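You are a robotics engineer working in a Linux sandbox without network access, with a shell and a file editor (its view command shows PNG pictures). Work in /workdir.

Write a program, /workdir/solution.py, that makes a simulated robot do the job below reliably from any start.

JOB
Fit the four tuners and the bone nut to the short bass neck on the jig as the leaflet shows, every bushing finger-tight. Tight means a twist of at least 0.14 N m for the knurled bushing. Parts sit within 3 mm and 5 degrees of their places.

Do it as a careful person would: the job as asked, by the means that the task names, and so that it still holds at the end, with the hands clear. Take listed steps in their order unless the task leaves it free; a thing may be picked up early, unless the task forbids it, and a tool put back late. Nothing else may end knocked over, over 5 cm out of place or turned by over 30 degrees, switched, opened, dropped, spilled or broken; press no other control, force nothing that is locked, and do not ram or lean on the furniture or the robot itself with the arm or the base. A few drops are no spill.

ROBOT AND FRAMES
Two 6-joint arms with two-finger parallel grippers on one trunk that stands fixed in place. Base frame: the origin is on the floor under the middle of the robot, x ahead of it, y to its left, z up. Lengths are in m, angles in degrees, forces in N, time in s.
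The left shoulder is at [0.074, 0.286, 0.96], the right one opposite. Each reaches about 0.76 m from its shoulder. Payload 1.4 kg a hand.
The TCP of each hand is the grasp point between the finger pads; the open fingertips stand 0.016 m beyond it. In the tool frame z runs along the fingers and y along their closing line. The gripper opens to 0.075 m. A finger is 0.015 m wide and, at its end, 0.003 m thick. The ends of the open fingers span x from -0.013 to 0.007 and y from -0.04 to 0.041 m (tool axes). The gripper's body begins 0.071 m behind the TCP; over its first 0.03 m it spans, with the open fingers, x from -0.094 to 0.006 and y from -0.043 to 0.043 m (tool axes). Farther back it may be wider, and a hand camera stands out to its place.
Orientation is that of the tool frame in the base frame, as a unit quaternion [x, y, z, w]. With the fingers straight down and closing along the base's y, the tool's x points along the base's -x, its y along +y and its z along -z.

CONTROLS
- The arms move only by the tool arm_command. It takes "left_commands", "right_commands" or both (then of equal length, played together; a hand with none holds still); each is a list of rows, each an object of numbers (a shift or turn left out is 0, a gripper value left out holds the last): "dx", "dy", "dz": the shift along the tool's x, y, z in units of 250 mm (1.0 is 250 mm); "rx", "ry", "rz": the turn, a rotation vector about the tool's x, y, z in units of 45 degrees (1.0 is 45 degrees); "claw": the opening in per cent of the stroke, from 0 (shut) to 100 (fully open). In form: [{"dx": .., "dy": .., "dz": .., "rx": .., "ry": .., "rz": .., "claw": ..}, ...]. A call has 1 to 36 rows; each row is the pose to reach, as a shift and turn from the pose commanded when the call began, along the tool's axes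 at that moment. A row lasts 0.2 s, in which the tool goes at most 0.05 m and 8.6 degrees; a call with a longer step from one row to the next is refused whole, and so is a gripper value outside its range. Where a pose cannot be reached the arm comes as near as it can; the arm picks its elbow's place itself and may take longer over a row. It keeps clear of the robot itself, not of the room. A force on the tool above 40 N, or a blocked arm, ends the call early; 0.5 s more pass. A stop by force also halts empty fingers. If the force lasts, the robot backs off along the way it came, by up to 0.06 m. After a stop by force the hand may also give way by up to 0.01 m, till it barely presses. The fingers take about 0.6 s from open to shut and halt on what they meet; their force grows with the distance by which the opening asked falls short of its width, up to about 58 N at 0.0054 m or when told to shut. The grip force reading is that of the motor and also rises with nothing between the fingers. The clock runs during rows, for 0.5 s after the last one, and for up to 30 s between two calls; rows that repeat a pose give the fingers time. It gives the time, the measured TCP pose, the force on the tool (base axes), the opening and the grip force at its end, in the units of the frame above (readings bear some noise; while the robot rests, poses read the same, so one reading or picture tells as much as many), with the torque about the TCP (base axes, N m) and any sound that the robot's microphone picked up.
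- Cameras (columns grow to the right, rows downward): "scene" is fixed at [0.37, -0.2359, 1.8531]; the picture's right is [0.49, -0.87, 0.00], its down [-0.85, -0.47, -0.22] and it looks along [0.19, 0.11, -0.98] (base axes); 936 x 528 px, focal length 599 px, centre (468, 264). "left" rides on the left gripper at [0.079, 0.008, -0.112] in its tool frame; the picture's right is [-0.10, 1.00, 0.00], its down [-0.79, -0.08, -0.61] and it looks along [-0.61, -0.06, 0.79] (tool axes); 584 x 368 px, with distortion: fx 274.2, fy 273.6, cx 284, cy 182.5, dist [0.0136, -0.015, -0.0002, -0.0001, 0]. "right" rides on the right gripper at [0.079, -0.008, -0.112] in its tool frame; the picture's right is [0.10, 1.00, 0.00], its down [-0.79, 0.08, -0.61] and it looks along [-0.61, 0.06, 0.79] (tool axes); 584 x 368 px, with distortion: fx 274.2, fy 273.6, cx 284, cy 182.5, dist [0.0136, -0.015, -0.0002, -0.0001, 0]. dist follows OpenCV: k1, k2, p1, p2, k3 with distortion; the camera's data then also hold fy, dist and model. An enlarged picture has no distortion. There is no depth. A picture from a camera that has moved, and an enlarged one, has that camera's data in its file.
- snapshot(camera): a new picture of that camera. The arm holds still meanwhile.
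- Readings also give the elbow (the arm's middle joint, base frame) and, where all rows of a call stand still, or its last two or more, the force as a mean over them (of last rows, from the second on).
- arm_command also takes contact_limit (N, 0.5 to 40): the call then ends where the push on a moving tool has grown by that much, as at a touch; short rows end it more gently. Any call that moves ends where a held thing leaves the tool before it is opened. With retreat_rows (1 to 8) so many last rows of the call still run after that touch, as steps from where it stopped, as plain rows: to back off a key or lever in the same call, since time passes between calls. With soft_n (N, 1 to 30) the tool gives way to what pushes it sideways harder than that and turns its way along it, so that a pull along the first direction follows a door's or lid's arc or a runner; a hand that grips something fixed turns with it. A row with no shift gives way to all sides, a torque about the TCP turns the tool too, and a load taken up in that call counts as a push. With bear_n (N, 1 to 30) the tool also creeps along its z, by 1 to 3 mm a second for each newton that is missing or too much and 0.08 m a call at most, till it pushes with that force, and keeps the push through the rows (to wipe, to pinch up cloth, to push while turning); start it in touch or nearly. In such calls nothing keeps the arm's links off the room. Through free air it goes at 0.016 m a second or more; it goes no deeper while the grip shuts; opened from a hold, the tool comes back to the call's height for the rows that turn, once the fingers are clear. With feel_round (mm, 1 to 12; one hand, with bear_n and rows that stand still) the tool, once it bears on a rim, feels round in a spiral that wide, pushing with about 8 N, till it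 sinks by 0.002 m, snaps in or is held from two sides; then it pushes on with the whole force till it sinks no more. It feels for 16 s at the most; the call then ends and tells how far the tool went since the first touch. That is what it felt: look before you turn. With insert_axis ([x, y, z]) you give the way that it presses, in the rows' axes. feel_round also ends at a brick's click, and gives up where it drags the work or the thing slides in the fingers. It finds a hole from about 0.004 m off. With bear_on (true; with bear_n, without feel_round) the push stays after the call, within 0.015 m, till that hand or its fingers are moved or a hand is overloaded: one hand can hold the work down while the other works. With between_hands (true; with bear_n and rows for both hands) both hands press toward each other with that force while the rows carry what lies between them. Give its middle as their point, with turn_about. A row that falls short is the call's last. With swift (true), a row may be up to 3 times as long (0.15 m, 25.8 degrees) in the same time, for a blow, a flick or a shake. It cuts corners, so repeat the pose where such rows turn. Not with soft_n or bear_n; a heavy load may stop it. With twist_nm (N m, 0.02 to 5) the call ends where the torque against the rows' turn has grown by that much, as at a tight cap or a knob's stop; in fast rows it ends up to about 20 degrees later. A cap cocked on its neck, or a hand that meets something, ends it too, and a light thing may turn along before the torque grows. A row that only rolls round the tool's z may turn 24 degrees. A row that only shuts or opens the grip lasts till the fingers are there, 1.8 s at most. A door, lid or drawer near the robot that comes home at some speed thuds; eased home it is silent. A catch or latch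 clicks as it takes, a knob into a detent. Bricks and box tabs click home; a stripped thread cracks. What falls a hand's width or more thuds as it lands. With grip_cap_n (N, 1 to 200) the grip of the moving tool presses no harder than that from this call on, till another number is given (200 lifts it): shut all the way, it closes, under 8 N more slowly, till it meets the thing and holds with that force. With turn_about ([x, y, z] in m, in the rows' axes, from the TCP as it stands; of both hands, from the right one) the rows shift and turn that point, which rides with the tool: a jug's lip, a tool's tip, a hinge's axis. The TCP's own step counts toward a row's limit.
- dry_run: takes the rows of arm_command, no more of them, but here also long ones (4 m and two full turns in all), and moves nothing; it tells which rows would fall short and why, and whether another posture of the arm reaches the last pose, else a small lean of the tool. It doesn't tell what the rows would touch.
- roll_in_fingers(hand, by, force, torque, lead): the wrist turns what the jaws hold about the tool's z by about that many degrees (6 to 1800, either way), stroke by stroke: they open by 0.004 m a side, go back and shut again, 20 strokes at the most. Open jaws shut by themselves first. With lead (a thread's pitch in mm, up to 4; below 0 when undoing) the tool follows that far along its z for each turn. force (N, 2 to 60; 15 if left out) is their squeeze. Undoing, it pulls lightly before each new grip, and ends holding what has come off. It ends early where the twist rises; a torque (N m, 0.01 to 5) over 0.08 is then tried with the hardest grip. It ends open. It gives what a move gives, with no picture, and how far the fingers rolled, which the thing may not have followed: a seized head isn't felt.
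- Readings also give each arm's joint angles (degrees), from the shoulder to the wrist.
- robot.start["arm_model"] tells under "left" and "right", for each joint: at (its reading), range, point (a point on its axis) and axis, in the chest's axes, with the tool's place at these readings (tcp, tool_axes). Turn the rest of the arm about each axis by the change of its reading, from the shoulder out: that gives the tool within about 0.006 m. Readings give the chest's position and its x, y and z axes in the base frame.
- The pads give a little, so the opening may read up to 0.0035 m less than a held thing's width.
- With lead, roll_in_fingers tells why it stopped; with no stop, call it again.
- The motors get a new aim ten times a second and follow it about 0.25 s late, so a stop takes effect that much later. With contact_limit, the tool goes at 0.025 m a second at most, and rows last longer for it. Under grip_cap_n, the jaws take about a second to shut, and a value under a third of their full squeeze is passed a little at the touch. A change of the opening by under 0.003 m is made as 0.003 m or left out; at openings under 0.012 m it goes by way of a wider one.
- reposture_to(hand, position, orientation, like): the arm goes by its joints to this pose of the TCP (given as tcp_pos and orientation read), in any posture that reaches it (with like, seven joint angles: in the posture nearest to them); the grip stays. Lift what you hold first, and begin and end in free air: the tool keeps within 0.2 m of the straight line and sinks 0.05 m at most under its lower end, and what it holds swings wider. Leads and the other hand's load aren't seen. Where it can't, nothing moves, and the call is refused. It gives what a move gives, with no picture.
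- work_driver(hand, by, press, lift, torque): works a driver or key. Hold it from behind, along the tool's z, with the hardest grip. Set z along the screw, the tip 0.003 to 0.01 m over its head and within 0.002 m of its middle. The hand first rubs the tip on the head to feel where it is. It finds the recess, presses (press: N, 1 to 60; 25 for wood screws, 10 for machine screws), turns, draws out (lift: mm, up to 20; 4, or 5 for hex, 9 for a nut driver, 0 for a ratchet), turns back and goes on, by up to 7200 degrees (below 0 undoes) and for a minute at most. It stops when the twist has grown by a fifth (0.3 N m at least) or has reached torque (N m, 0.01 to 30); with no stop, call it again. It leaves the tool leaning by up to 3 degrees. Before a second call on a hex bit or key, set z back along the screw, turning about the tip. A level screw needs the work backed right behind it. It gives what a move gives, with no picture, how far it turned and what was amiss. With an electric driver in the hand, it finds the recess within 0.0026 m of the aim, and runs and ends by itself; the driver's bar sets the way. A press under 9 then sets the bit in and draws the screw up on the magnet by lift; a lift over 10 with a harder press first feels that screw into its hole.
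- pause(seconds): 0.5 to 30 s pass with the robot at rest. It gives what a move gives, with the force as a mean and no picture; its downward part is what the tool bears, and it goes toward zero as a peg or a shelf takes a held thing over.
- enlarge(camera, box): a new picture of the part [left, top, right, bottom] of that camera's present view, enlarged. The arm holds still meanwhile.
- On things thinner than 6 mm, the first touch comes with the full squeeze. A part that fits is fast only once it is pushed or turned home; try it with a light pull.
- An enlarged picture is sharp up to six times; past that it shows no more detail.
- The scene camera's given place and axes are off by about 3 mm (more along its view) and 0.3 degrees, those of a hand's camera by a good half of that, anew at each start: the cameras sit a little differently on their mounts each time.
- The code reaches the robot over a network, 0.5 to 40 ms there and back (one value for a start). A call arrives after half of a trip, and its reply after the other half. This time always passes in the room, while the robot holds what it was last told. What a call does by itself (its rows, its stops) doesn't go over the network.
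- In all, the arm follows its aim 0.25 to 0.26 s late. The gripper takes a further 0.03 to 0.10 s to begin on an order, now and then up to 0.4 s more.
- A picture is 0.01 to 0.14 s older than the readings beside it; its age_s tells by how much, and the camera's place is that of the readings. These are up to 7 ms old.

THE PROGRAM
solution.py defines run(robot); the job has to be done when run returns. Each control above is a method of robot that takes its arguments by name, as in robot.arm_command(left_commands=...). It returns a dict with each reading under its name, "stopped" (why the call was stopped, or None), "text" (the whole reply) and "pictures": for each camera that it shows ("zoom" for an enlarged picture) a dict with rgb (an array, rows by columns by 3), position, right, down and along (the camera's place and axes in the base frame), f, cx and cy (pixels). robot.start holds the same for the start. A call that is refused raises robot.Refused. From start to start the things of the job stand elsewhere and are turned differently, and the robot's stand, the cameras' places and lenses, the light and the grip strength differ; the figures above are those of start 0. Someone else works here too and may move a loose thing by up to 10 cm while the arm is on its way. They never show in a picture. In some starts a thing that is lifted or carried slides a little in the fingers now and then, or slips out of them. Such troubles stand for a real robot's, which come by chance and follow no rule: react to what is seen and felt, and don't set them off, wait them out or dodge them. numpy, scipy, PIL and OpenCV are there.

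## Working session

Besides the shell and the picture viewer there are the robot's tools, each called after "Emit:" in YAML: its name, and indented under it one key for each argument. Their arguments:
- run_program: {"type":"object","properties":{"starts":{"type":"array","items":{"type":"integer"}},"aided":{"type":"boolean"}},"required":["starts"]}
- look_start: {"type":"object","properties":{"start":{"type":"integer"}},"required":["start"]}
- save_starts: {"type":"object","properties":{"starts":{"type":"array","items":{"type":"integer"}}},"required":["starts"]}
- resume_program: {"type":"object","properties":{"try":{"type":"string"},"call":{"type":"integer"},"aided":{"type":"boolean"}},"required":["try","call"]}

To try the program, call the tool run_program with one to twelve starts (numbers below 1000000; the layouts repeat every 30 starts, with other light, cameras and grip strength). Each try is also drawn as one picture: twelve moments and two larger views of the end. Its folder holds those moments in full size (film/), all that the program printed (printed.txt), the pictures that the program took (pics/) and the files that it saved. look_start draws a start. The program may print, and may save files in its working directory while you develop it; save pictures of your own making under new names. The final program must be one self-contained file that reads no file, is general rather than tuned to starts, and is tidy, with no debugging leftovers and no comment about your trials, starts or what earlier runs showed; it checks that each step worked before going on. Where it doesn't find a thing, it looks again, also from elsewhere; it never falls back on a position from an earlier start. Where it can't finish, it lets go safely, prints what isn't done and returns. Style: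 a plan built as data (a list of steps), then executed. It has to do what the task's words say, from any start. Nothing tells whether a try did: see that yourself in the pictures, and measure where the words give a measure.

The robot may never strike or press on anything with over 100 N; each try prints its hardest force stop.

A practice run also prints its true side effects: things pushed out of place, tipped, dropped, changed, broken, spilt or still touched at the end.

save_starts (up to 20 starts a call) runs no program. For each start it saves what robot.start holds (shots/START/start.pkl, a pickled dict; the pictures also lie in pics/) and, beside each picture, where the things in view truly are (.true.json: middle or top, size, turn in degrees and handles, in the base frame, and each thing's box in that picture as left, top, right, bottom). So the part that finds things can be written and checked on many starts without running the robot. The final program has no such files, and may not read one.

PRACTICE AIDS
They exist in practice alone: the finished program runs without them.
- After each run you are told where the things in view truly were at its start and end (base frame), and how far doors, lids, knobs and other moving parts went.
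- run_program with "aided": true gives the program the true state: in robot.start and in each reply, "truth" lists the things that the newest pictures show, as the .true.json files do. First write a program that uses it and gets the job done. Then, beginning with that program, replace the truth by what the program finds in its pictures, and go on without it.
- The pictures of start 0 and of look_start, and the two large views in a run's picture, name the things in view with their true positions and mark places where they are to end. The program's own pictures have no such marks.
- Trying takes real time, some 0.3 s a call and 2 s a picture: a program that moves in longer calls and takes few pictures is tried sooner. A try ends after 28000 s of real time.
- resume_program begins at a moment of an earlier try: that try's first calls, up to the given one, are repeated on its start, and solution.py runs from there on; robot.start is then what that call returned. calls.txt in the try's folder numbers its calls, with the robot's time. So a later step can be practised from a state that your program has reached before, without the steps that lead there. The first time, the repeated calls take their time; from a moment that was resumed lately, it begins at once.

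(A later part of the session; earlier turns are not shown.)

```bash
cd /workdir; cat src/50_grips.py src/60_moves.py src/65_neck.py src/70_rings.py
```

```text
# ---------------------------------------------------------------- choosing how to take a part

YAW_STEP = 6
YAWS, LEANS = np.arange(0, 360, YAW_STEP), np.arange(0, 66, 4)


@dataclasses.dataclass
class Handling:
    """How a kind of part is held; lengths are in mm."""
    width: float      # between the pads
    opening: float    # of the fingers on their way to it
    release: float    # of the fingers as they leave it in its place
    corners: tuple    # heights of the fingers' lowest corner above its base
    period: int       # the turn after which it looks the same
    tilt: float       # how far it may lean when it is fitted
    force: float      # of the grip
    mass: float = 0.0


HANDLING = {
    "tuner": Handling(11.8, 34, 30, (20, 25), 360, 0, 40, 0.06),
    "washer": Handling(24.0, 50, 36, (-3.5,), YAW_STEP, 16, 20),
    "bushing": Handling(20.3, 40, 34, (2.0,), YAW_STEP, 12, 20),
    "nut": Handling(4.8, 24, 18, (4.5,), 180, 12, 30),
}


def pinch(yaw, lean, corner):
    """The hand's pose in a part's frame, with the pads on its upright axis."""
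    height = corner + 4 * (np.sin(lean * DEG) + np.cos(lean * DEG))
    return hand_pose((0, 0, height * MM), yaw, lean) @ shift(*-PAD)


def strain(q):
    """The cost of a posture near the joints' limits."""
    if room(q) < 1:
        return np.inf
    margins = np.minimum(q - LIMITS[0], LIMITS[1] - q)
    return np.sum((1 - margins / np.array([15, 15, 24, 15, 20, 15])).clip(0) ** 2 * 4)


@dataclasses.dataclass
class Leg:
    """One carry: the grip in the part's frame, where the part goes, and how much it then leans."""
    cost: float
    arm: Arm = None
    grip: np.ndarray = None
    goal: np.ndarray = None
    tilt: float = 0.0
    last: bool = True
    width: float = 0.0


class Planner:
    """Finds a grip with which an arm can take a part and fit it, or else a place to set it down first."""

    def __init__(self, cell, part):
        self.cell, self.part, self.handling = cell, part, HANDLING[part.kind]
        self.reliefs = [cell.relief(margin, part) for margin in (0.002, 0.006, 0.012)]
        self.grips = np.array(list(itertools.product(LEANS, self.handling.corners)))
        self.usable = np.where((YAWS % 180 == 0) | (part.kind != "nut"), 0, np.inf)[:, None]

    def costs(self, arm, pose, opening):
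        """The cost of each heading and grip of the hand for the part at that pose."""
        costs = np.full((len(YAWS), len(self.grips)), np.inf)
        if np.linalg.norm((pose[:3, 3] - shoulder(arm.side))[:2]) > 0.76:
            return costs
        opened, closed = hand_skin(opening * MM), hand_skin(self.handling.width * MM)
        for (i, yaw), (j, (lean, corner)) in itertools.product(enumerate(YAWS), enumerate(self.grips)):
            hand = pose @ pinch(yaw, lean, corner)
            q = joints_for(arm.side, hand)
            if room(q) > -10:
                cost = strain(arm.solve(hand, 1))
                if cost < np.inf:
                    points = apply(hand, opened)
                    tight = [relief.headroom(points) < 0.5 * MM for relief in self.reliefs]
                    blocked = tight[0] or self.reliefs[0].headroom(apply(hand, closed)) < 0.5 * MM
                    cost += np.inf if blocked else 1.5 * tight[1] + 0.4 * tight[2]
                costs[i, j] = cost + 0.01 * lean + 0.1 * (corner - self.handling.corners[0])
        return costs

    def pair(self, start, end, tilt):
        """For each turn of the part between two tables: the least cost, and the entries that give it."""
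        lean, corner = np.abs(self.grips[:, None] - self.grips).T
        change = np.where((lean <= tilt) & (corner == 0), 1.5 * lean / max(tilt, 1), np.inf)
        best = []
        for turned in range(len(YAWS)):
            total = start[:, :, None] + change + np.roll(end, -turned, 0)[:, None]
            best.append((total.min(), *np.unravel_index(total.argmin(), total.shape)))
        return best

    def spots(self, first, second):
        """Free places on the bench, the likeliest for a handover between those arms first."""
        jig = self.cell.jig.place
        x, y = np.meshgrid(np.arange(-0.265, -0.07, 0.01) + jig[0], np.arange(-0.4, jig[1] + 0.13, 0.01))
        places = np.stack([x.ravel(), y.ravel(), np.full(x.size, BENCH)], 1)
        relief = self.reliefs[0]
        free = MM * cv2.distanceTransform(np.uint8(relief.heights == 0), cv2.DIST_L2, 3)[tuple(relief.cells(places).T)]
        rank = 0.1 * np.linalg.norm(places - self.part.place, axis=1) - free.clip(0, 0.045) + 9 * (free < 0.022)
        for arm in (first, second):
            rank += (np.linalg.norm((places - shoulder(arm.side))[:, :2], axis=1) - 0.48).clip(0)
        for _ in range(8):
            place = places[rank.argmin()]
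            rank[np.linalg.norm(places - place, axis=1) < 0.05] = 99
            yield standing(*place[:2])

    def leg(self, goal):
        """The next carry that brings the part toward its goal."""
        arms, alike = self.cell.arms, range(0, len(YAWS), self.handling.period // YAW_STEP)
        takes = [self.costs(arm, self.part.pose, self.handling.opening) + self.usable for arm in arms]
        fits = [self.costs(arm, goal, self.handling.release) + self.usable for arm in arms]
        best = Leg(np.inf)
        for arm, take, fit in zip(arms, takes, fits):
            pairs = self.pair(take, fit, self.handling.tilt)
            for turned in alike:
                cost, i, j, k = pairs[turned]
                if cost < best.cost:
                    best = Leg(cost, arm, pinch(YAWS[i], *self.grips[j]), goal @ turn("z", YAWS[turned]),
                               self.grips[k, 0] - self.grips[j, 0])
        first, second = (int(np.argmin([table.min() for table in tables])) for tables in (takes, fits))
        least = takes[first].min() + fits[second].min() + 3.0
        for spot in self.spots(arms[first], arms[second]):
            if best.cost < least + 1.2:
                break
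            there = {side: self.costs(arms[side], spot, self.handling.opening) for side in {first, second}}
            back = np.array(self.pair(fits[second], there[second], self.handling.tilt))[:, 0]
            for turned, (cost, i, j, _) in enumerate(self.pair(takes[first], there[first], 0)):
                cost += np.roll(back, -turned)[alike].min() + 3.0
                pose = spot @ turn("z", YAWS[turned])
                if cost < best.cost and self.reliefs[1].headroom(Thing(self.part.kind, pose).skin()) > -MM:
                    best = Leg(cost, arms[first], pinch(YAWS[i], *self.grips[j]), pose, 0, False)
        if best.cost == np.inf:
            raise Setback(f"no arm can take the {self.part.kind} where it has to go")
        return best
# ---------------------------------------------------------------- taking and placing

HOVER = 0.006


def locate(cell, arm, part):
    """Corrects a loose part's pose from the hand's camera; a washer on the rest goes with the rest."""
    rest = [t for t in cell.loose if t.kind == "rest" or (t.kind == "washer" and t.place[2] > BENCH + 0.01)]
    sigma = spread(3, 0, 0, 1 if part in rest else 4 * (HANDLING[part.kind].period > YAW_STEP))
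    return cell.refit(arm, [cell.look(arm)], rest if part in rest else [part], sigma) > 0.3


def shut(arm, kind):
    """Closes the fingers and tells whether they are as far apart as that kind of part is wide."""
    handling = HANDLING[kind]
    arm.fingers(max(handling.width - 7, 0) * MM, 6, grip_cap_n=handling.force)
    return -3.5 < arm.width / MM - handling.width < 1.5


def take(cell, arm, part, grip):
    """Closes the fingers on a loose part and lifts it."""
    handling = HANDLING[part.kind]

    def above(height):
        return arm.lifted(arm.solve(part.pose @ grip), height)

    cell.travel(arm, above(0.045), width=handling.opening * MM)
    if not locate(cell, arm, part):
        raise Setback(f"the {part.kind} is not where it was")
    arm.settle(arm.pose(above(0.045)), spread(2.5, 10, 2, 2))
    arm.rise(apply(part.pose @ grip, PAD)[2] + 0.004 - apply(arm.pose(), PAD)[2])
    locate(cell, arm, part)
    arm.settle(part.pose @ grip, spread(1.3, 1.0, 1.5, 1.5))
    if not shut(arm, part.kind):
        raise Setback(f"the fingers missed the {part.kind}")
    cell.loose.remove(part)
    arm.hold(part, handling.mass)
    arm.rise(0.02)


def inspect(cell, arm, anchors=None):
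    """Looks where the hand is, and how the part sits in it."""
    part = arm.held
    turns = 3 * (HANDLING[part.kind].period > YAW_STEP)
    if cell.refit(arm, [cell.look(arm, anchors)], [part], spread(1, 2, 2, turns)) < 0.25:
        raise Setback(f"the {part.kind} is not seen in the fingers")


def hand_for(arm, leg, height, lead=0.0):
    """The hand's pose that has the held part that high over its goal, and further out by lead."""
    across = (leg.goal @ leg.grip)[:3, 1]
    outward = (leg.goal[:3, 3] - shoulder(arm.side)) * [1, 1, 0]
    move = np.r_[lead * outward / np.linalg.norm(outward) + [0, 0, height], -leg.tilt * DEG * across]
    return motion(move, leg.goal[:3, 3]) @ leg.goal @ inverse(arm.grip)


def over_goal(arm, leg):
    return arm.held.place[2] - leg.goal[2, 3]


def line_up(cell, arm, leg, entry, tolerance, lead=0.0):
    """Looks and trims till a press will take the held part through its place's entry, that high over the goal."""
    for wider in (1, 1.2, 1.4, 1.6):
        inspect(cell, arm, list(cell.fitted.values()))
        if not arm.settle(hand_for(arm, leg, entry, lead), wider * tolerance, arm.grip[:3, 3], HOVER):
            return


def insert(cell, arm, leg, entry, depth, tolerance):
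    """Carries the held part over its place and presses it in through the entry, by that depth."""
    cell.travel(arm, arm.lifted(arm.solve(hand_for(arm, leg, entry)), 0.024))
    for lead in (0.3, 0.3, -0.5, 1.1, -1.2, 1.8):
        line_up(cell, arm, leg, entry, tolerance, lead * MM)
        arm.press(over_goal(arm, leg) - entry + depth, 0.004)
        inspect(cell, arm, list(cell.fitted.values()))
        if over_goal(arm, leg) < entry - 0.55 * depth:
            return
        arm.rise(0.008)
    raise Setback(f"the {arm.held.kind} does not go into its place")


def let_go(arm, width):
    arm.load = NO_LOAD
    arm.send([arm.aim_for(arm.q, 0)], hold=1)
    arm.fingers(width * MM)
    part, arm.held = arm.held, None
    return part


def leave_fitted(cell, arm, index, pose, height):
    """Lets go of the held part in its place, lifts the hand off it and looks how it lies."""
    part = let_go(arm, HANDLING[arm.held.kind].release)
    part.pose, cell.fitted[part.kind, index] = pose, part
    arm.rise(height)
    return part, cell.look(arm, [thing for thing in cell.fitted.values() if thing is not part])


def set_down(cell, arm, leg):
    """Puts the held part down on the bench."""
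    cell.travel(arm, arm.lifted(arm.solve(hand_for(arm, leg, 0)), 0.02))
    inspect(cell, arm)
    arm.rise(0.004 - over_goal(arm, leg))
    arm.press(over_goal(arm, leg), 0.003)
    part = let_go(arm, HANDLING[arm.held.kind].opening)
    part.pose = standing(*part.place[:2], heading(part.pose), leg.goal[2, 3] - BENCH)
    cell.loose.append(part)
    arm.rise(0.035)


def fetch(cell, kind, goal):
    """Has an arm take a loose part of that kind, in a grip with which it can be fitted at the goal."""
    part = cell.loose_part(kind, goal)
    for _ in range(4):
        leg = Planner(cell, part).leg(goal)
        if not cell.take_turn(leg.arm):
            leg = Planner(cell, part).leg(goal)
            cell.take_turn(leg.arm)
        take(cell, leg.arm, part, leg.grip)
        if leg.last:
            return leg.arm, leg
        set_down(cell, leg.arm, leg)
    raise Setback(f"no grip was found for the {kind}")


def on_post(cell, index, height):
    return cell.jig.pose @ shift(0, -PITCH * MM * index, height * MM)


def fit_tuner(cell, index):
    arm, leg = fetch(cell, "tuner", on_post(cell, index, BOARD))
    insert(cell, arm, leg, (RIM - BOARD) * MM, (RIM - BOARD) * MM, spread(0.5, 3.5, 1.3, 1.0))
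    tuner, view = leave_fitted(cell, arm, index, leg.goal, 0.04)
    cell.refit(arm, [view], [tuner], spread(1, 1, 1, 2))
# ---------------------------------------------------------------- the neck

NECK_MASS, NECK_MIDDLE = 0.42, np.array([NECK_AXIS - 1, -297.0, 16.0]) * MM
HEAD_MIDDLE = np.array([0.0, -1.5 * PITCH, HEAD_BACK]) * MM
OVER_TIPS, OVER_THREADS = ((BOARD + top - CORK_TOP - HEAD_BACK) * MM for top in (POST_TOP, THREAD_TOP))


def neck_pinch(y, cant, lean):
    """The hand's pose on the neck, in its frame, and the width between the pads (mm).

    The closing line is canted, so that the far pad bears on the fretboard's edge and the near
    pad under the round back; the hand leans along the neck.
    """
    c, s = np.cos(cant * DEG), np.sin(cant * DEG)
    width = half_width(y) * c + (FRETBOARD - SLOT_FLOOR) * s + np.hypot(half_width(y) * c, 22 * s)
    edge = shift((NECK_AXIS + half_width(y)) * MM, y * MM, FRETBOARD * MM) @ turn("y", -cant)
    depth = 6 + 0.4 * max(0, 20 - cant)
    return edge @ shift(-width / 2 * MM) @ pinch(np.copysign(90, lean), abs(lean), -depth), width


def neck_over(seat, height, roll=0.0, pitch=0.0):
    """The neck with its head that high over the seat, and rolled and pitched about the head."""
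    return seat @ shift(*HEAD_MIDDLE) @ shift(z=height) @ turn("y", -roll) @ turn("x", pitch) @ shift(*-HEAD_MIDDLE)


def neck_leg(cell, neck, seat):
    """The best grip for the neck; where the arm falls short, the neck is carried rolled a little."""
    around, own = cell.relief(0.003, neck), Relief([neck], 0.004)
    best = Leg(np.inf)
    for arm, y, cant, lean in itertools.product(cell.arms, range(-330, -265, 15), range(0, 29, 2), range(-45, 50, 10)):
        grip, width = neck_pinch(y, cant, lean)
        hand, skin = neck.pose @ grip, hand_skin(round(width + 10) * MM)
        cost = ((y - NECK_MIDDLE[1] / MM) / 30) ** 2 + (cant / 22) ** 2 + (lean / 50) ** 2
        if cost > best.cost or room(joints_for(arm.side, hand)) < -10:
            continue
        if around.headroom(apply(hand, skin)) < MM or own.headroom(apply(hand, skin[skin[:, 2] < -0.05])) < MM:
            continue
        cost += strain(arm.solve(hand, 1)) + strain(arm.solve(shift(z=0.07) @ hand, 1))
        for roll in range(0, 15, 2):
            hands = [neck_over(seat, height, roll) @ grip for height in (OVER_TIPS + 0.01, OVER_THREADS * (roll > 2))]
            total = cost + (roll / 6) ** 2 + sum(strain(arm.solve(hand, 1)) for hand in hands) / 2
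            if total < best.cost and around.headroom(apply(hands[1], skin)) > MM:
                best = Leg(total, arm, grip, seat, roll, width=width)
    if best.cost == np.inf:
        raise Setback("no arm can take the neck to the jig")
    return best


def take_neck(cell, neck, leg):
    arm, inward = leg.arm, leg.grip[:3, 2] * [1, 0, 1]

    def short_of_grip(distance):
        return neck.pose @ shift(*(-distance * inward / np.linalg.norm(inward))) @ leg.grip

    cell.travel(arm, arm.solve(short_of_grip(0.05)), width=(leg.width + 12) * MM)
    if cell.refit(arm, [cell.look(arm)], [neck], spread(1, 0, 0, 0.2)) < 0.3:
        raise Setback("the neck is not where it was")
    arm.line(short_of_grip(0.025))
    arm.settle(short_of_grip(0.025), spread(2, 3, 2, 2))
    arm.line(short_of_grip(0.003))
    cell.look(arm)
    arm.settle(short_of_grip(0), spread(1.5, 1, 1.5, 1.2))
    arm.fingers(0, 6, grip_cap_n=200)
    if abs(arm.width / MM - leg.width + 1.5) > 4:
        raise Setback("the fingers missed the neck")
    cell.loose.remove(neck)
    arm.hold(neck, NECK_MASS, NECK_MIDDLE)


def inspect_neck(cell, arm, sigma=spread(1, 1.5, 1, 0.4)):
    """Looks how the neck lies in the fingers, and tells how high its head is over its seat."""
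    views = [cell.look(arm), cell.close_up(apply(arm.held.pose, HEAD_MIDDLE))]
    if cell.refit(arm, views, [arm.held], sigma) < 0.3:
        raise Setback("the neck is not seen in the fingers")
    return apply(arm.held.pose, HEAD_MIDDLE)[2] - BENCH - (CORK_TOP + HEAD_BACK) * MM


def thread_neck(cell, arm, leg):
    """Starts the head's holes on the four posts."""
    for _ in range(4):
        for wider in (1, 1.1, 1.2, 1.4, 1.6):
            inspect_neck(cell, arm)
            entry = neck_over(leg.goal, OVER_TIPS, leg.tilt, 1.0) @ inverse(arm.grip)
            if not arm.settle(entry, wider * spread(0.9, 5, 1.5, 0.5), apply(arm.grip, HEAD_MIDDLE), 0.01, 5):
                break
        arm.press(apply(arm.held.pose, HEAD_MIDDLE)[2] - apply(entry @ arm.grip, HEAD_MIDDLE)[2] + 0.013)
        if inspect_neck(cell, arm) < OVER_TIPS - 0.005:
            return
        arm.rise(0.02)
    raise Setback("the neck does not go over the posts")


def fit_neck(cell, _):
    seat = cell.jig.pose @ shift(z=CORK_TOP * MM)
    neck = cell.loose_part("neck", seat)
    leg = neck_leg(cell, neck, seat)
    if not cell.take_turn(leg.arm):
        leg = neck_leg(cell, neck, seat)
        cell.take_turn(leg.arm)
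    arm, lying = leg.arm, neck.pose
    take_neck(cell, neck, leg)
    for height in (0.025, CORK_TOP * MM + OVER_TIPS + 0.02):
        arm.line(shift(z=height) @ lying @ inverse(arm.grip))
        inspect_neck(cell, arm, spread(2, 3, 3, 1))
    arm.line(neck_over(seat, OVER_TIPS + 0.022, leg.tilt, 1.0) @ inverse(arm.grip))
    thread_neck(cell, arm, leg)
    if leg.tilt <= 2:
        arm.rise(-inspect_neck(cell, arm), pace=0.2)
        inspect_neck(cell, arm)
    let_go(arm, leg.width + 14)
    neck.pose, cell.fitted["neck", 0] = seat, neck
    inward = (seat @ leg.grip)[:3, 2] * [1, 0, 1]
    arm.line(shift(*(-0.05 * inward / np.linalg.norm(inward))) @ arm.pose())
    cell.refit(arm, [cell.look(arm)], [neck], spread(1, 3, 1, 0.5))
# ---------------------------------------------------------------- washers and bushings

FACE, TIPS, THREADS = CORK_TOP + HEAD_FACE, BOARD + POST_TOP, BOARD + THREAD_TOP


def thread_on(cell, kind, index, height):
    """Takes a ring and lowers it over a post, down to that height."""
    arm, leg = fetch(cell, kind, on_post(cell, index, height))
    insert(cell, arm, leg, (TIPS - height) * MM, 0.006, spread(0.9, 3.5, 2.5, 4))
    arm.settle(hand_for(arm, leg, (THREADS - height) * MM), spread(0.7, 4, 3, 5), arm.grip[:3, 3], 0.004, 3)
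    arm.press(over_goal(arm, leg), 0.002)
    return arm, leg


def fit_washer(cell, index):
    arm, leg = thread_on(cell, "washer", index, FACE + 5)
    inspect(cell, arm, list(cell.fitted.values()))
    washer, view = leave_fitted(cell, arm, index, on_post(cell, index, FACE), 0.03)
    cell.refit(arm, [view], [washer], spread(0.3, 4, 1, 0))


def sweep(cell, arm, bushing):
    """The lean at which the hand can swing furthest round a post, and the headings that it passes."""
    planner = Planner(cell, bushing)
    costs, best = np.roll(planner.costs(arm, bushing.pose, planner.handling.release), len(YAWS) // 2, 0), (0, [])
    for (lean, _), column in zip(planner.grips, costs.T):
        for free, run in itertools.groupby(zip(YAWS - 180, column), lambda entry: entry[1] < 3.5):
            yaws = [yaw for yaw, _ in run]
            if free and len(yaws) > len(best[1]):
                best = lean, yaws[::-1]
    return best
```

```bash
cd /workdir; cat dev/dbg.py dev/build.py dev/e4.py dev/e6.py dev/e7.py dev/mock.py dev/show.py
```

```text
import pickle, time, copy, os, traceback
np.set_printoptions(linewidth=200, suppress=True, precision=1)
LOG = []
class Spy:
    def __init__(s, robot):
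        s.r, s.n, s.t, s.truth, s.start, s.Refused, s.last = robot, 0, 0.0, None, robot.start, robot.Refused, robot.start
    def __getattr__(s, name):
        def call(**k):
            s.n += 1
            r = getattr(s.r, name)(**k)
            if "time_s" in r: s.t = r["time_s"]; s.last = r
            if r.get("truth"): s.truth = r["truth"]
            t = r.get("text", "")
            if r.get("stopped") or "sound" in t.lower() or "heard" in t.lower():
                P("  !", r.get("stopped"), [l for l in t.split("\n") if "sound" in l.lower() or "heard" in l.lower()])
            return r
        return call
SPY = None
def P(*a):
    print("[%d %.0fs]" % (SPY.n, SPY.t), *a, flush=True, file=OUT)
OUT = None
def six(g): return np.r_[g[:3] / MM, g[3:] / DEG]
def pack(view):
    return dict(jpg=cv2.imencode(".jpg", view.rgb, [1, 95])[1], pose=view.pose.copy(), focal=view.focal, centre=view.centre, bend=view.bend)
def state(cell):
    ids = {id(t): k for k, t in cell.fitted.items()}
    return dict(loose=[(t.kind, t.pose.copy()) for t in cell.loose], fitted={k: t.pose.copy() for k, t in cell.fitted.items()},
        walls=[(t.kind, t.pose.copy()) for t in cell.walls],
        arms=[dict({k: copy.deepcopy(v) for k, v in a.__dict__.items() if k not in ("robot", "held")}, held=a.held and a.held.kind) for a in cell.arms])
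def restore(cell, st):
    cell.loose = [Thing(*t) for t in st["loose"]]; cell.walls = [Thing(*t) for t in st["walls"]]
    cell.fitted = {k: Thing(k[0], p) for k, p in st["fitted"].items()}
    for a, d in zip(cell.arms, st["arms"]):
        a.__dict__.update(copy.deepcopy(d))
        if a.held: a.held = Thing(a.held, a.pose() @ a.grip)
def note(cell, tag, arm=None, view=None, **k):
    LOG.append(dict(tag=tag, n=SPY.n, t=SPY.t, arm=arm and arm.name, view=view and pack(view), state=state(cell), truth=SPY.truth, **k))
SENDS = []
def dump(): pickle.dump(LOG, open("log.pkl", "wb")); pickle.dump(SENDS, open("sends.pkl", "wb"))
_send = Arm.send
def send(self, aims, width=None, hold=2, pace=1.0, **k):
    import sys
    d = dict(n=SPY.n + 1, side=self.side, q0=self.q.copy(), aim0=self.aim.copy(), aims=np.array(aims), load=self.load, held=self.held and self.held.kind, by=[sys._getframe(i).f_code.co_name for i in (1, 2, 3)], bias=self.bias.copy(), pace=pace, hold=hold)
    _send(self, aims, width, hold, pace, **k)
    SENDS.append(dict(d, q1=self.q.copy(), width=self.width, force=SPY.last[self.name + "_ft_force"], moment=SPY.last[self.name + "_moment"]))
Arm.send = send
def resume(robot, table):
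    """table: [(run, call)]; picks the entry whose joint readings match the start."""
    cell = begin(robot)
    if os.getcwd().startswith("/tmp/mock"): return None
    import glob
    best = None
    for run, n in table:
        L = pickle.load(open(glob.glob("/workdir/runs/%s*/log.pkl" % run)[0], "rb")); e = [e for e in L if e["n"] == n][-1]
        d = max(np.abs(d["q"] - a.q).max() for d, a in zip(e["state"]["arms"], cell.arms)) + abs(e["t"] - robot.start["time_s"])
        if best is None or d < best[0]: best = d, run, n, e
    d, run, n, e = best
    restore(cell, e.get("after", e["state"])); SPY.n = n
    for a in cell.arms: a.read(robot.start)
    cell.scene = View(robot.snapshot(camera="scene")["pictures"]["scene"]); SPY.n += 1
    P("resumed", run, n, "off %.2f" % d); return cell
_look, _refit, _close_up, _settle, _learn = Cell.look, Cell.refit, Cell.close_up, Arm.settle, Arm.learn
_Fit = Fit.__init__
LASTFIT = []
def fit_init(self, *a, **k):
    _Fit(self, *a, **k); LASTFIT[:] = [self]
Fit.__init__ = fit_init
def look(self, arm, *a, **k):
    before, t0, hv = arm.pose() , time.process_time(), self.hand_view
    seen = []
    self.hand_view = lambda arm: seen.append(hv(arm)) or seen[0]
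    try:
        view = _look(self, arm, *a, **k)
    finally:
        del self.hand_view
        f = LASTFIT[0]
        P("look", arm.name[0], six(gap(arm.pose(), before)), "q %.2f n %d cpu %.1f" % (f.quality, f.count, time.process_time() - t0))
        note(self, "look", arm, seen[0])
    return view
def refit(self, arm, views, things, *a, **k):
    thing = things[0]; before = thing.pose
    q = _refit(self, arm, views, things, *a, **k)
    P(" refit", thing.kind, six(gap(thing.pose, before)), "q %.2f n %d" % (q, LASTFIT[0].count), "at", (apply(inverse(self.jig.pose), thing.place)) / MM)
    if LOG and LOG[-1]["n"] == SPY.n: LOG[-1]["after"] = state(self)
    return q
def close_up(self, place):
    view = _close_up(self, place); note(self, "zoom", None, view); return view
def settle(self, target, tolerance, point=PAD, hover=None, tries=8):
    m = self.miss(target, point, hover)[0]
    n = _settle(self, target, tolerance, point, hover, tries)
    P(" settle", six(m), *(("->", six(self.miss(target, point, hover)[0]), n, "steps", "FAILED" * (n == tries)) if n else ()))
    return n
Cell.look, Cell.refit, Cell.close_up, Arm.settle = look, refit, close_up, settle
def begin(robot):
    global SPY, OUT
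    SPY = Spy(robot); OUT = None if os.getcwd().startswith("/tmp/mock") else open("log.txt", "w")
    return Cell(SPY)
_leg, _fingers, _press = Planner.leg, Arm.fingers, Arm.press
def leg(self, goal):
    t0 = time.process_time(); l = _leg(self, goal)
    def d(T): return "%.0f,%.0f y%.0f l%.0f" % (T[0, 3] / MM, T[1, 3] / MM, np.arctan2(-T[0, 1], T[1, 1]) / DEG, 180 - slant(T))
    P("LEG", self.part.kind, l.arm.name, d(self.part.pose @ l.grip), "->", d(l.goal @ l.grip), "tilt", l.tilt, "last" if l.last else "stage", "cost %.1f cpu %.1f" % (l.cost, time.process_time() - t0))
    return l
def fingers(self, width, *a, **k):
    self.mock_width = MOCKW[0]
    _fingers(self, width, *a, **k); P(" fingers %.1f -> %.1f  %.0f N" % (width / MM, self.width / MM, SPY.last[self.name + "_grip_force"]))
def press(arm, *a, **k):
    b = arm.pose(); _press(arm, *a, **k); P(" press", six(gap(arm.pose(), b)), "of %.1f" % (a[0] / MM), "F", SPY.last[arm.name + "_ft_force"], "part", arm.held and (arm.held.place - [0, 0, BENCH]) / MM)
MOCKW = [0]
_take = take
def take(cell, arm, part, grip):
    MOCKW[0] = HANDLING[part.kind].width * MM
    return _take(cell, arm, part, grip)
Planner.leg, Arm.fingers, Arm.press = leg, fingers, press

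_neck_leg = neck_leg
def neck_leg(cell, neck, seat):
    t0 = time.process_time(); l = _neck_leg(cell, neck, seat); g = l.grip; MOCKW[0] = l.width * MM
    P("LEG neck", l.arm.name, "y %.0f cant %.0f lean %.0f roll %d width %.1f cost %.1f cpu %.1f" % (apply(g, PAD)[1] / MM, np.arctan2(g[0, 2], -g[2, 2]) / DEG, np.arcsin(g[1, 2]) / DEG, l.tilt, l.width, l.cost, time.process_time() - t0))
    return l
_inspect_neck = inspect_neck
def inspect_neck(cell, arm, *a):
    h = _inspect_neck(cell, arm, *a)
    seat = cell.jig.pose @ shift(z=CORK_TOP * MM) @ shift(*HEAD_MIDDLE)
    P("  head", six(gap(arm.held.pose @ shift(*HEAD_MIDDLE), seat)), "w %.1f" % (arm.width / MM), "F", SPY.last[arm.name + "_ft_force"], "lag", arm.aim - arm.q)
    return h
import glob,sys
s=''.join(open(f).read().rstrip('\n')+'\n\n\n' for f in sorted(glob.glob('/workdir/src/*.py')))
for extra in sys.argv[1:]: s+=open(extra).read()+'\n\n'
open('/workdir/solution.py','w').write(s.rstrip('\n')+'\n')
compile(s,'solution.py','exec');print('built',s.count('\n'),'lines')
def run(robot):
    cell = resume(robot, [("012_start1", 173), ("012_start0", 231)])
    try:
        if cell is None:
            cell = begin(robot); cell.survey(); cell.take_turn(cell.arms[0])
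            cell.loose = [t for t in cell.loose if t.kind != "tuner"]
            for i in range(4): cell.fitted["tuner", i] = Thing("tuner", cell.jig.pose @ shift(0, -.045 * i, .018))
        rest = [t for t in cell.loose if t.kind == "rest"][0]
        cell.loose = [t for t in cell.loose if t.kind != "washer"] + [Thing("washer", rest.pose @ shift(0, -.048 * i, .015)) for i in range(4)]
        fit_neck(cell, 0); note(cell, "step")
        for i in range(4):
            P("STEP washer", i); note(cell, "step"); fit_washer(cell, i)
        P("STEP bushing", 0); note(cell, "step")
        arm, leg = thread_on(cell, "bushing", 0, THREADS - 3)
        inspect(cell, arm, list(cell.fitted.values()))
        b, view = leave_fitted(cell, arm, 0, on_post(cell, 0, THREADS), 0.025)
        cell.refit(arm, [view], [b], spread(0.3, 4, 1, 0))
        P("sweep", sweep(cell, arm, b))
        note(cell, "step"); P("END")
    except Exception:
        traceback.print_exc()
    dump()
def run(robot):
    cell = resume(robot, [("018_start1", 366)])
    try:
        arm, b = cell.arms[0], cell.fitted["bushing", 0]
        cell.fitted["neck", 0].pose = cell.jig.pose @ shift(z=.024); b.pose = on_post(cell, 0, 53.5)
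        for i in range(4): cell.fitted["washer", i].pose = on_post(cell, i, FACE); cell.fitted["tuner", i].pose = on_post(cell, i, BOARD)
        lean, yaws = sweep(cell, arm, b)
        P(lean, yaws[0], yaws[-1])
        def hand(yaw): return b.pose @ pinch(yaw, lean, 2.0)
        anchors = [t for t in cell.fitted.values() if t is not b]
        cell.travel(arm, arm.lifted(arm.solve(hand(yaws[0])), 0.03), width=0.034)
        cell.look(arm, anchors)
        arm.settle(arm.pose(arm.lifted(arm.solve(hand(yaws[0])), 0.03)), spread(2.5, 10, 2, 3))
        arm.rise(apply(hand(yaws[0]), PAD)[2] + 0.002 - apply(arm.pose(), PAD)[2])
        for k in range(30):
            view = cell.look(arm, anchors)
            cell.refit(arm, [view], [b], spread(0.2, 1, 0.3, 0))
            arm.settle(hand(yaws[0]), spread(2.5, 2, 2, 4))
            path = [arm.solve(hand(y)) for y in yaws[1:]]
            arm.follow(path, width=0.0133, wait=2, pace=0.8, grip_cap_n=20)
            L = SPY.last
            P("STROKE", k, "w %.1f" % (arm.width / MM), "miss", six(arm.miss(hand(yaws[-1]), PAD)[0]), "lag", arm.aim - arm.q, "F", L["left_ft_force"], "M", L["left_moment"])
            arm.follow(path[-2::-1] + [arm.solve(hand(yaws[0]))], width=0.034, wait=2)
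            note(cell, "step")
        P("END")
    except Exception:
        traceback.print_exc()
    dump()
def run(robot):
    cell = begin(robot)
    try:
        arm = cell.arms[0]
        for a in cell.arms: cell.park(a)
        for q0 in ([0, 66, 33, 42, 100, 10], [0, 66, 33, 42, 135, 50]):
            q0 = np.array(q0, float)
            arm.follow([np.r_[0, FOLDED[1:]], q0]); P("AT", arm.q, "lag", arm.aim - arm.q)
            def go(tag, off, rows=1):
                q, a0 = arm.q.copy(), arm.aim.copy(); a1 = arm.aim_for(arm.q, 0) + off
                arm.send(list(np.linspace(a0, a1, rows + 1)[1:]))
                return "%s %+.1f%+.1f%+.1f|%+.1f" % (tag, *(arm.q - q)[1:4], (arm.aim - arm.q)[2])
            E = np.eye(6)
            P(*[go("c", 0 * E[0]) for _ in range(3)])
            for j, d, rows in ((3, .4, 1), (1, .8, 1), (4, .4, 1), (3, 1.8, 1), (3, 1.8, 6), (4, 2.0, 1), (5, 2.0, 1), (1, 2.2, 1), (1, 2.2, 6), (2, 1.6, 1), (2, 1.6, 6)):
                P("j%d %.1f rows %d" % (j, d, rows), *[go(" ", s * d * E[j], rows) for s in (1, -1, 1, -1, -1, 1)], "e %.1f" % arm.q[2])
    except Exception:
        traceback.print_exc()
    dump()
"""Kinematic mock: perfect looks, ideal friction. usage: mock.py start..."""
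import sys,pickle,os,numpy as np,time
G={'__name__':'sol'};exec(compile(open('/workdir/solution.py').read(),'/workdir/solution.py','exec'),G)
globals().update({k:v for k,v in G.items() if not k.startswith('__')})
class Robot:
    Refused=RuntimeError
    def __init__(s,n):
        s.start=pickle.load(open(f'/workdir/shots/{n}/start.pkl','rb'));s.r=dict(s.start,stopped=None,text='');s.aim={};s.t=0;s.n=n
    def put(s,h,q):
        side=1 if h=='right' else -1
        s.r[h+'_joint angles']=np.insert(q,2,0);s.r[h+'_tcp_pos']=chain(side,q)[0][:3,3];s.r['time_s']=s.t
    def reposture_to(s,hand,like,**k):
        s.aim[hand]=np.delete(like,2);s.put(hand,s.aim[hand]);s.t+=2;return dict(s.r)
    def arm_command(s,**k):
        for h in('left','right'):
            rows=k.get(h+'_commands')
            if not rows: continue
            assert len(rows)<=36
            side=1 if h=='right' else -1;T0=chain(side,s.aim[h])[0];q=np.delete(s.r[h+'_joint angles'],2);A=[a for a in CELL[0].arms if a.name==h][0]
            for r in rows:
                T=T0@motion(np.array([r[a] for a in('dx','dy','dz','rx','ry','rz')])*np.repeat([.25,45*DEG],3),np.zeros(3))
                aim=s.aim[h]=joints_for(side,T);s.t+=.2
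                for _ in range(2): q=np.clip(q,aim-(A.aim_for(q,1)-q),aim-(A.aim_for(q,-1)-q))
                if 'claw' in r: s.r[h+'_grip_width']=max(r['claw']*.00075,getattr(A,'mock_width',0))
            s.put(h,q)
        s.t+=.5;return dict(s.r)
    def pause(s,seconds): s.t+=seconds;return dict(s.r)
CELL=[]
def survey(self):
    CELL[:]=[self]
    for a in self.arms: self.park(a)
    if self.walls: return
    L=pickle.load(open(f'/workdir/dev/layouts.pkl','rb'))[self.robot.r.n if hasattr(self.robot.r,'n') else self.robot.n]
    self.loose=[Thing(*t) for t in L if t[0]!='jig'];self.fitted['jig',0]=[Thing(*t) for t in L if t[0]=='jig'][0]
    rightmost=min(t.skin()[:,1].min() for t in self.things)
    self.walls=[Thing('rear',self.jig.pose),Thing('side',standing(self.jig.place[0],rightmost-.05))]
def look(self,arm,*a,**k): arm.mount=np.eye(4)
Cell.survey=survey;Cell.look=look;Cell.refit=lambda *a,**k:0.9;Cell.close_up=lambda *a:None
if os.path.exists('/workdir/dev/mock_extra.py'): exec(open('/workdir/dev/mock_extra.py').read())
os.makedirs('/tmp/mock',exist_ok=True);os.chdir('/tmp/mock')
for n in sys.argv[1:]:
    t0=time.time();R=Robot(int(n));G['run'](R);print('mock',n,'sim %.0f s, cpu %.0f s'%(R.t,time.time()-t0))
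"""show.py RUN cols k crop|- bare calls..."""
from lib import *
L=log(sys.argv[1]);cols=int(sys.argv[2]);k=int(sys.argv[3]);crop=None if sys.argv[4]=='-' else list(map(int,sys.argv[4].split(',')));want=list(map(int,sys.argv[6:]))
E=[e for e in L if e['view'] and e['n'] in want]
mont([shown(e,k,crop if e['arm'] else None,int(sys.argv[5])) if e['arm'] else cv2.resize(shown(e,1,None,int(sys.argv[5])),(584,330)) for e in E],'/tmp/a.png',cols,labels=[str(e['n']) for e in E])
```

Emit:
run_program:
  starts: [1]

```text
start 1: the program ran to its end; ended at 205 s after 142 calls; force stops 0; side effects: none; picture: runs/021_start1/film.png
truly, at the start (base frame, m): short bass neck middle [0.529, 0.241, 0.754], turned -92.0 degrees; bone nut middle [0.488, -0.161, 0.745], turned 88.0 degrees; bass tuner middle [0.425, 0.506, 0.766], turned 176.0 degrees; washer middle [0.435, 0.116, 0.756], turned -90.0 degrees; bass tuner middle [0.426, 0.393, 0.766], turned -111.0 degrees; washer middle [0.436, 0.068, 0.756], turned -90.0 degrees; bass tuner middle [0.42, 0.318, 0.766], turned -69.0 degrees; washer middle [0.436, 0.02, 0.756], turned -90.0 degrees; bass tuner middle [0.416, 0.21, 0.766], turned 90.0 degrees; washer middle [0.436, -0.028, 0.756], turned -90.0 degrees; knurled bushing middle [0.407, -0.254, 0.744], turned 35.0 degrees; knurled bushing middle [0.504, -0.098, 0.744], turned -122.0 degrees; knurled bushing middle [0.375, -0.091, 0.744], turned 75.0 degrees; knurled bushing middle [0.642, -0.244, 0.744], turned 43.0 degrees; washer rest middle [0.436, 0.016, 0.747], turned -90.0 degrees; valve middle [0.518, -0.445, 0.793], turned -90.0 degrees
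truly, at the end (base frame, m): short bass neck middle [0.529, 0.241, 0.754], turned -92.0 degrees; bone nut middle [0.488, -0.161, 0.745], turned 88.0 degrees; bass tuner middle [0.425, 0.506, 0.766], turned 176.0 degrees; washer middle [0.435, 0.116, 0.756], turned -90.0 degrees; bass tuner middle [0.426, 0.393, 0.766], turned -111.0 degrees; washer middle [0.436, 0.068, 0.756], turned -90.0 degrees; bass tuner middle [0.42, 0.318, 0.766], turned -69.0 degrees; washer middle [0.436, 0.02, 0.756], turned -90.0 degrees; bass tuner middle [0.416, 0.21, 0.766], turned 90.0 degrees; washer middle [0.436, -0.028, 0.756], turned -90.0 degrees; knurled bushing middle [0.407, -0.254, 0.744], turned 35.0 degrees; knurled bushing middle [0.504, -0.098, 0.744], turned -122.0 degrees; knurled bushing middle [0.375, -0.091, 0.744], turned 75.0 degrees; knurled bushing middle [0.642, -0.244, 0.744], turned 43.0 degrees; tuner leaflet middle [0.86, 0.233, 0.873], turned -86.0 degrees; washer rest middle [0.436, 0.016, 0.747], turned -90.0 degrees
```

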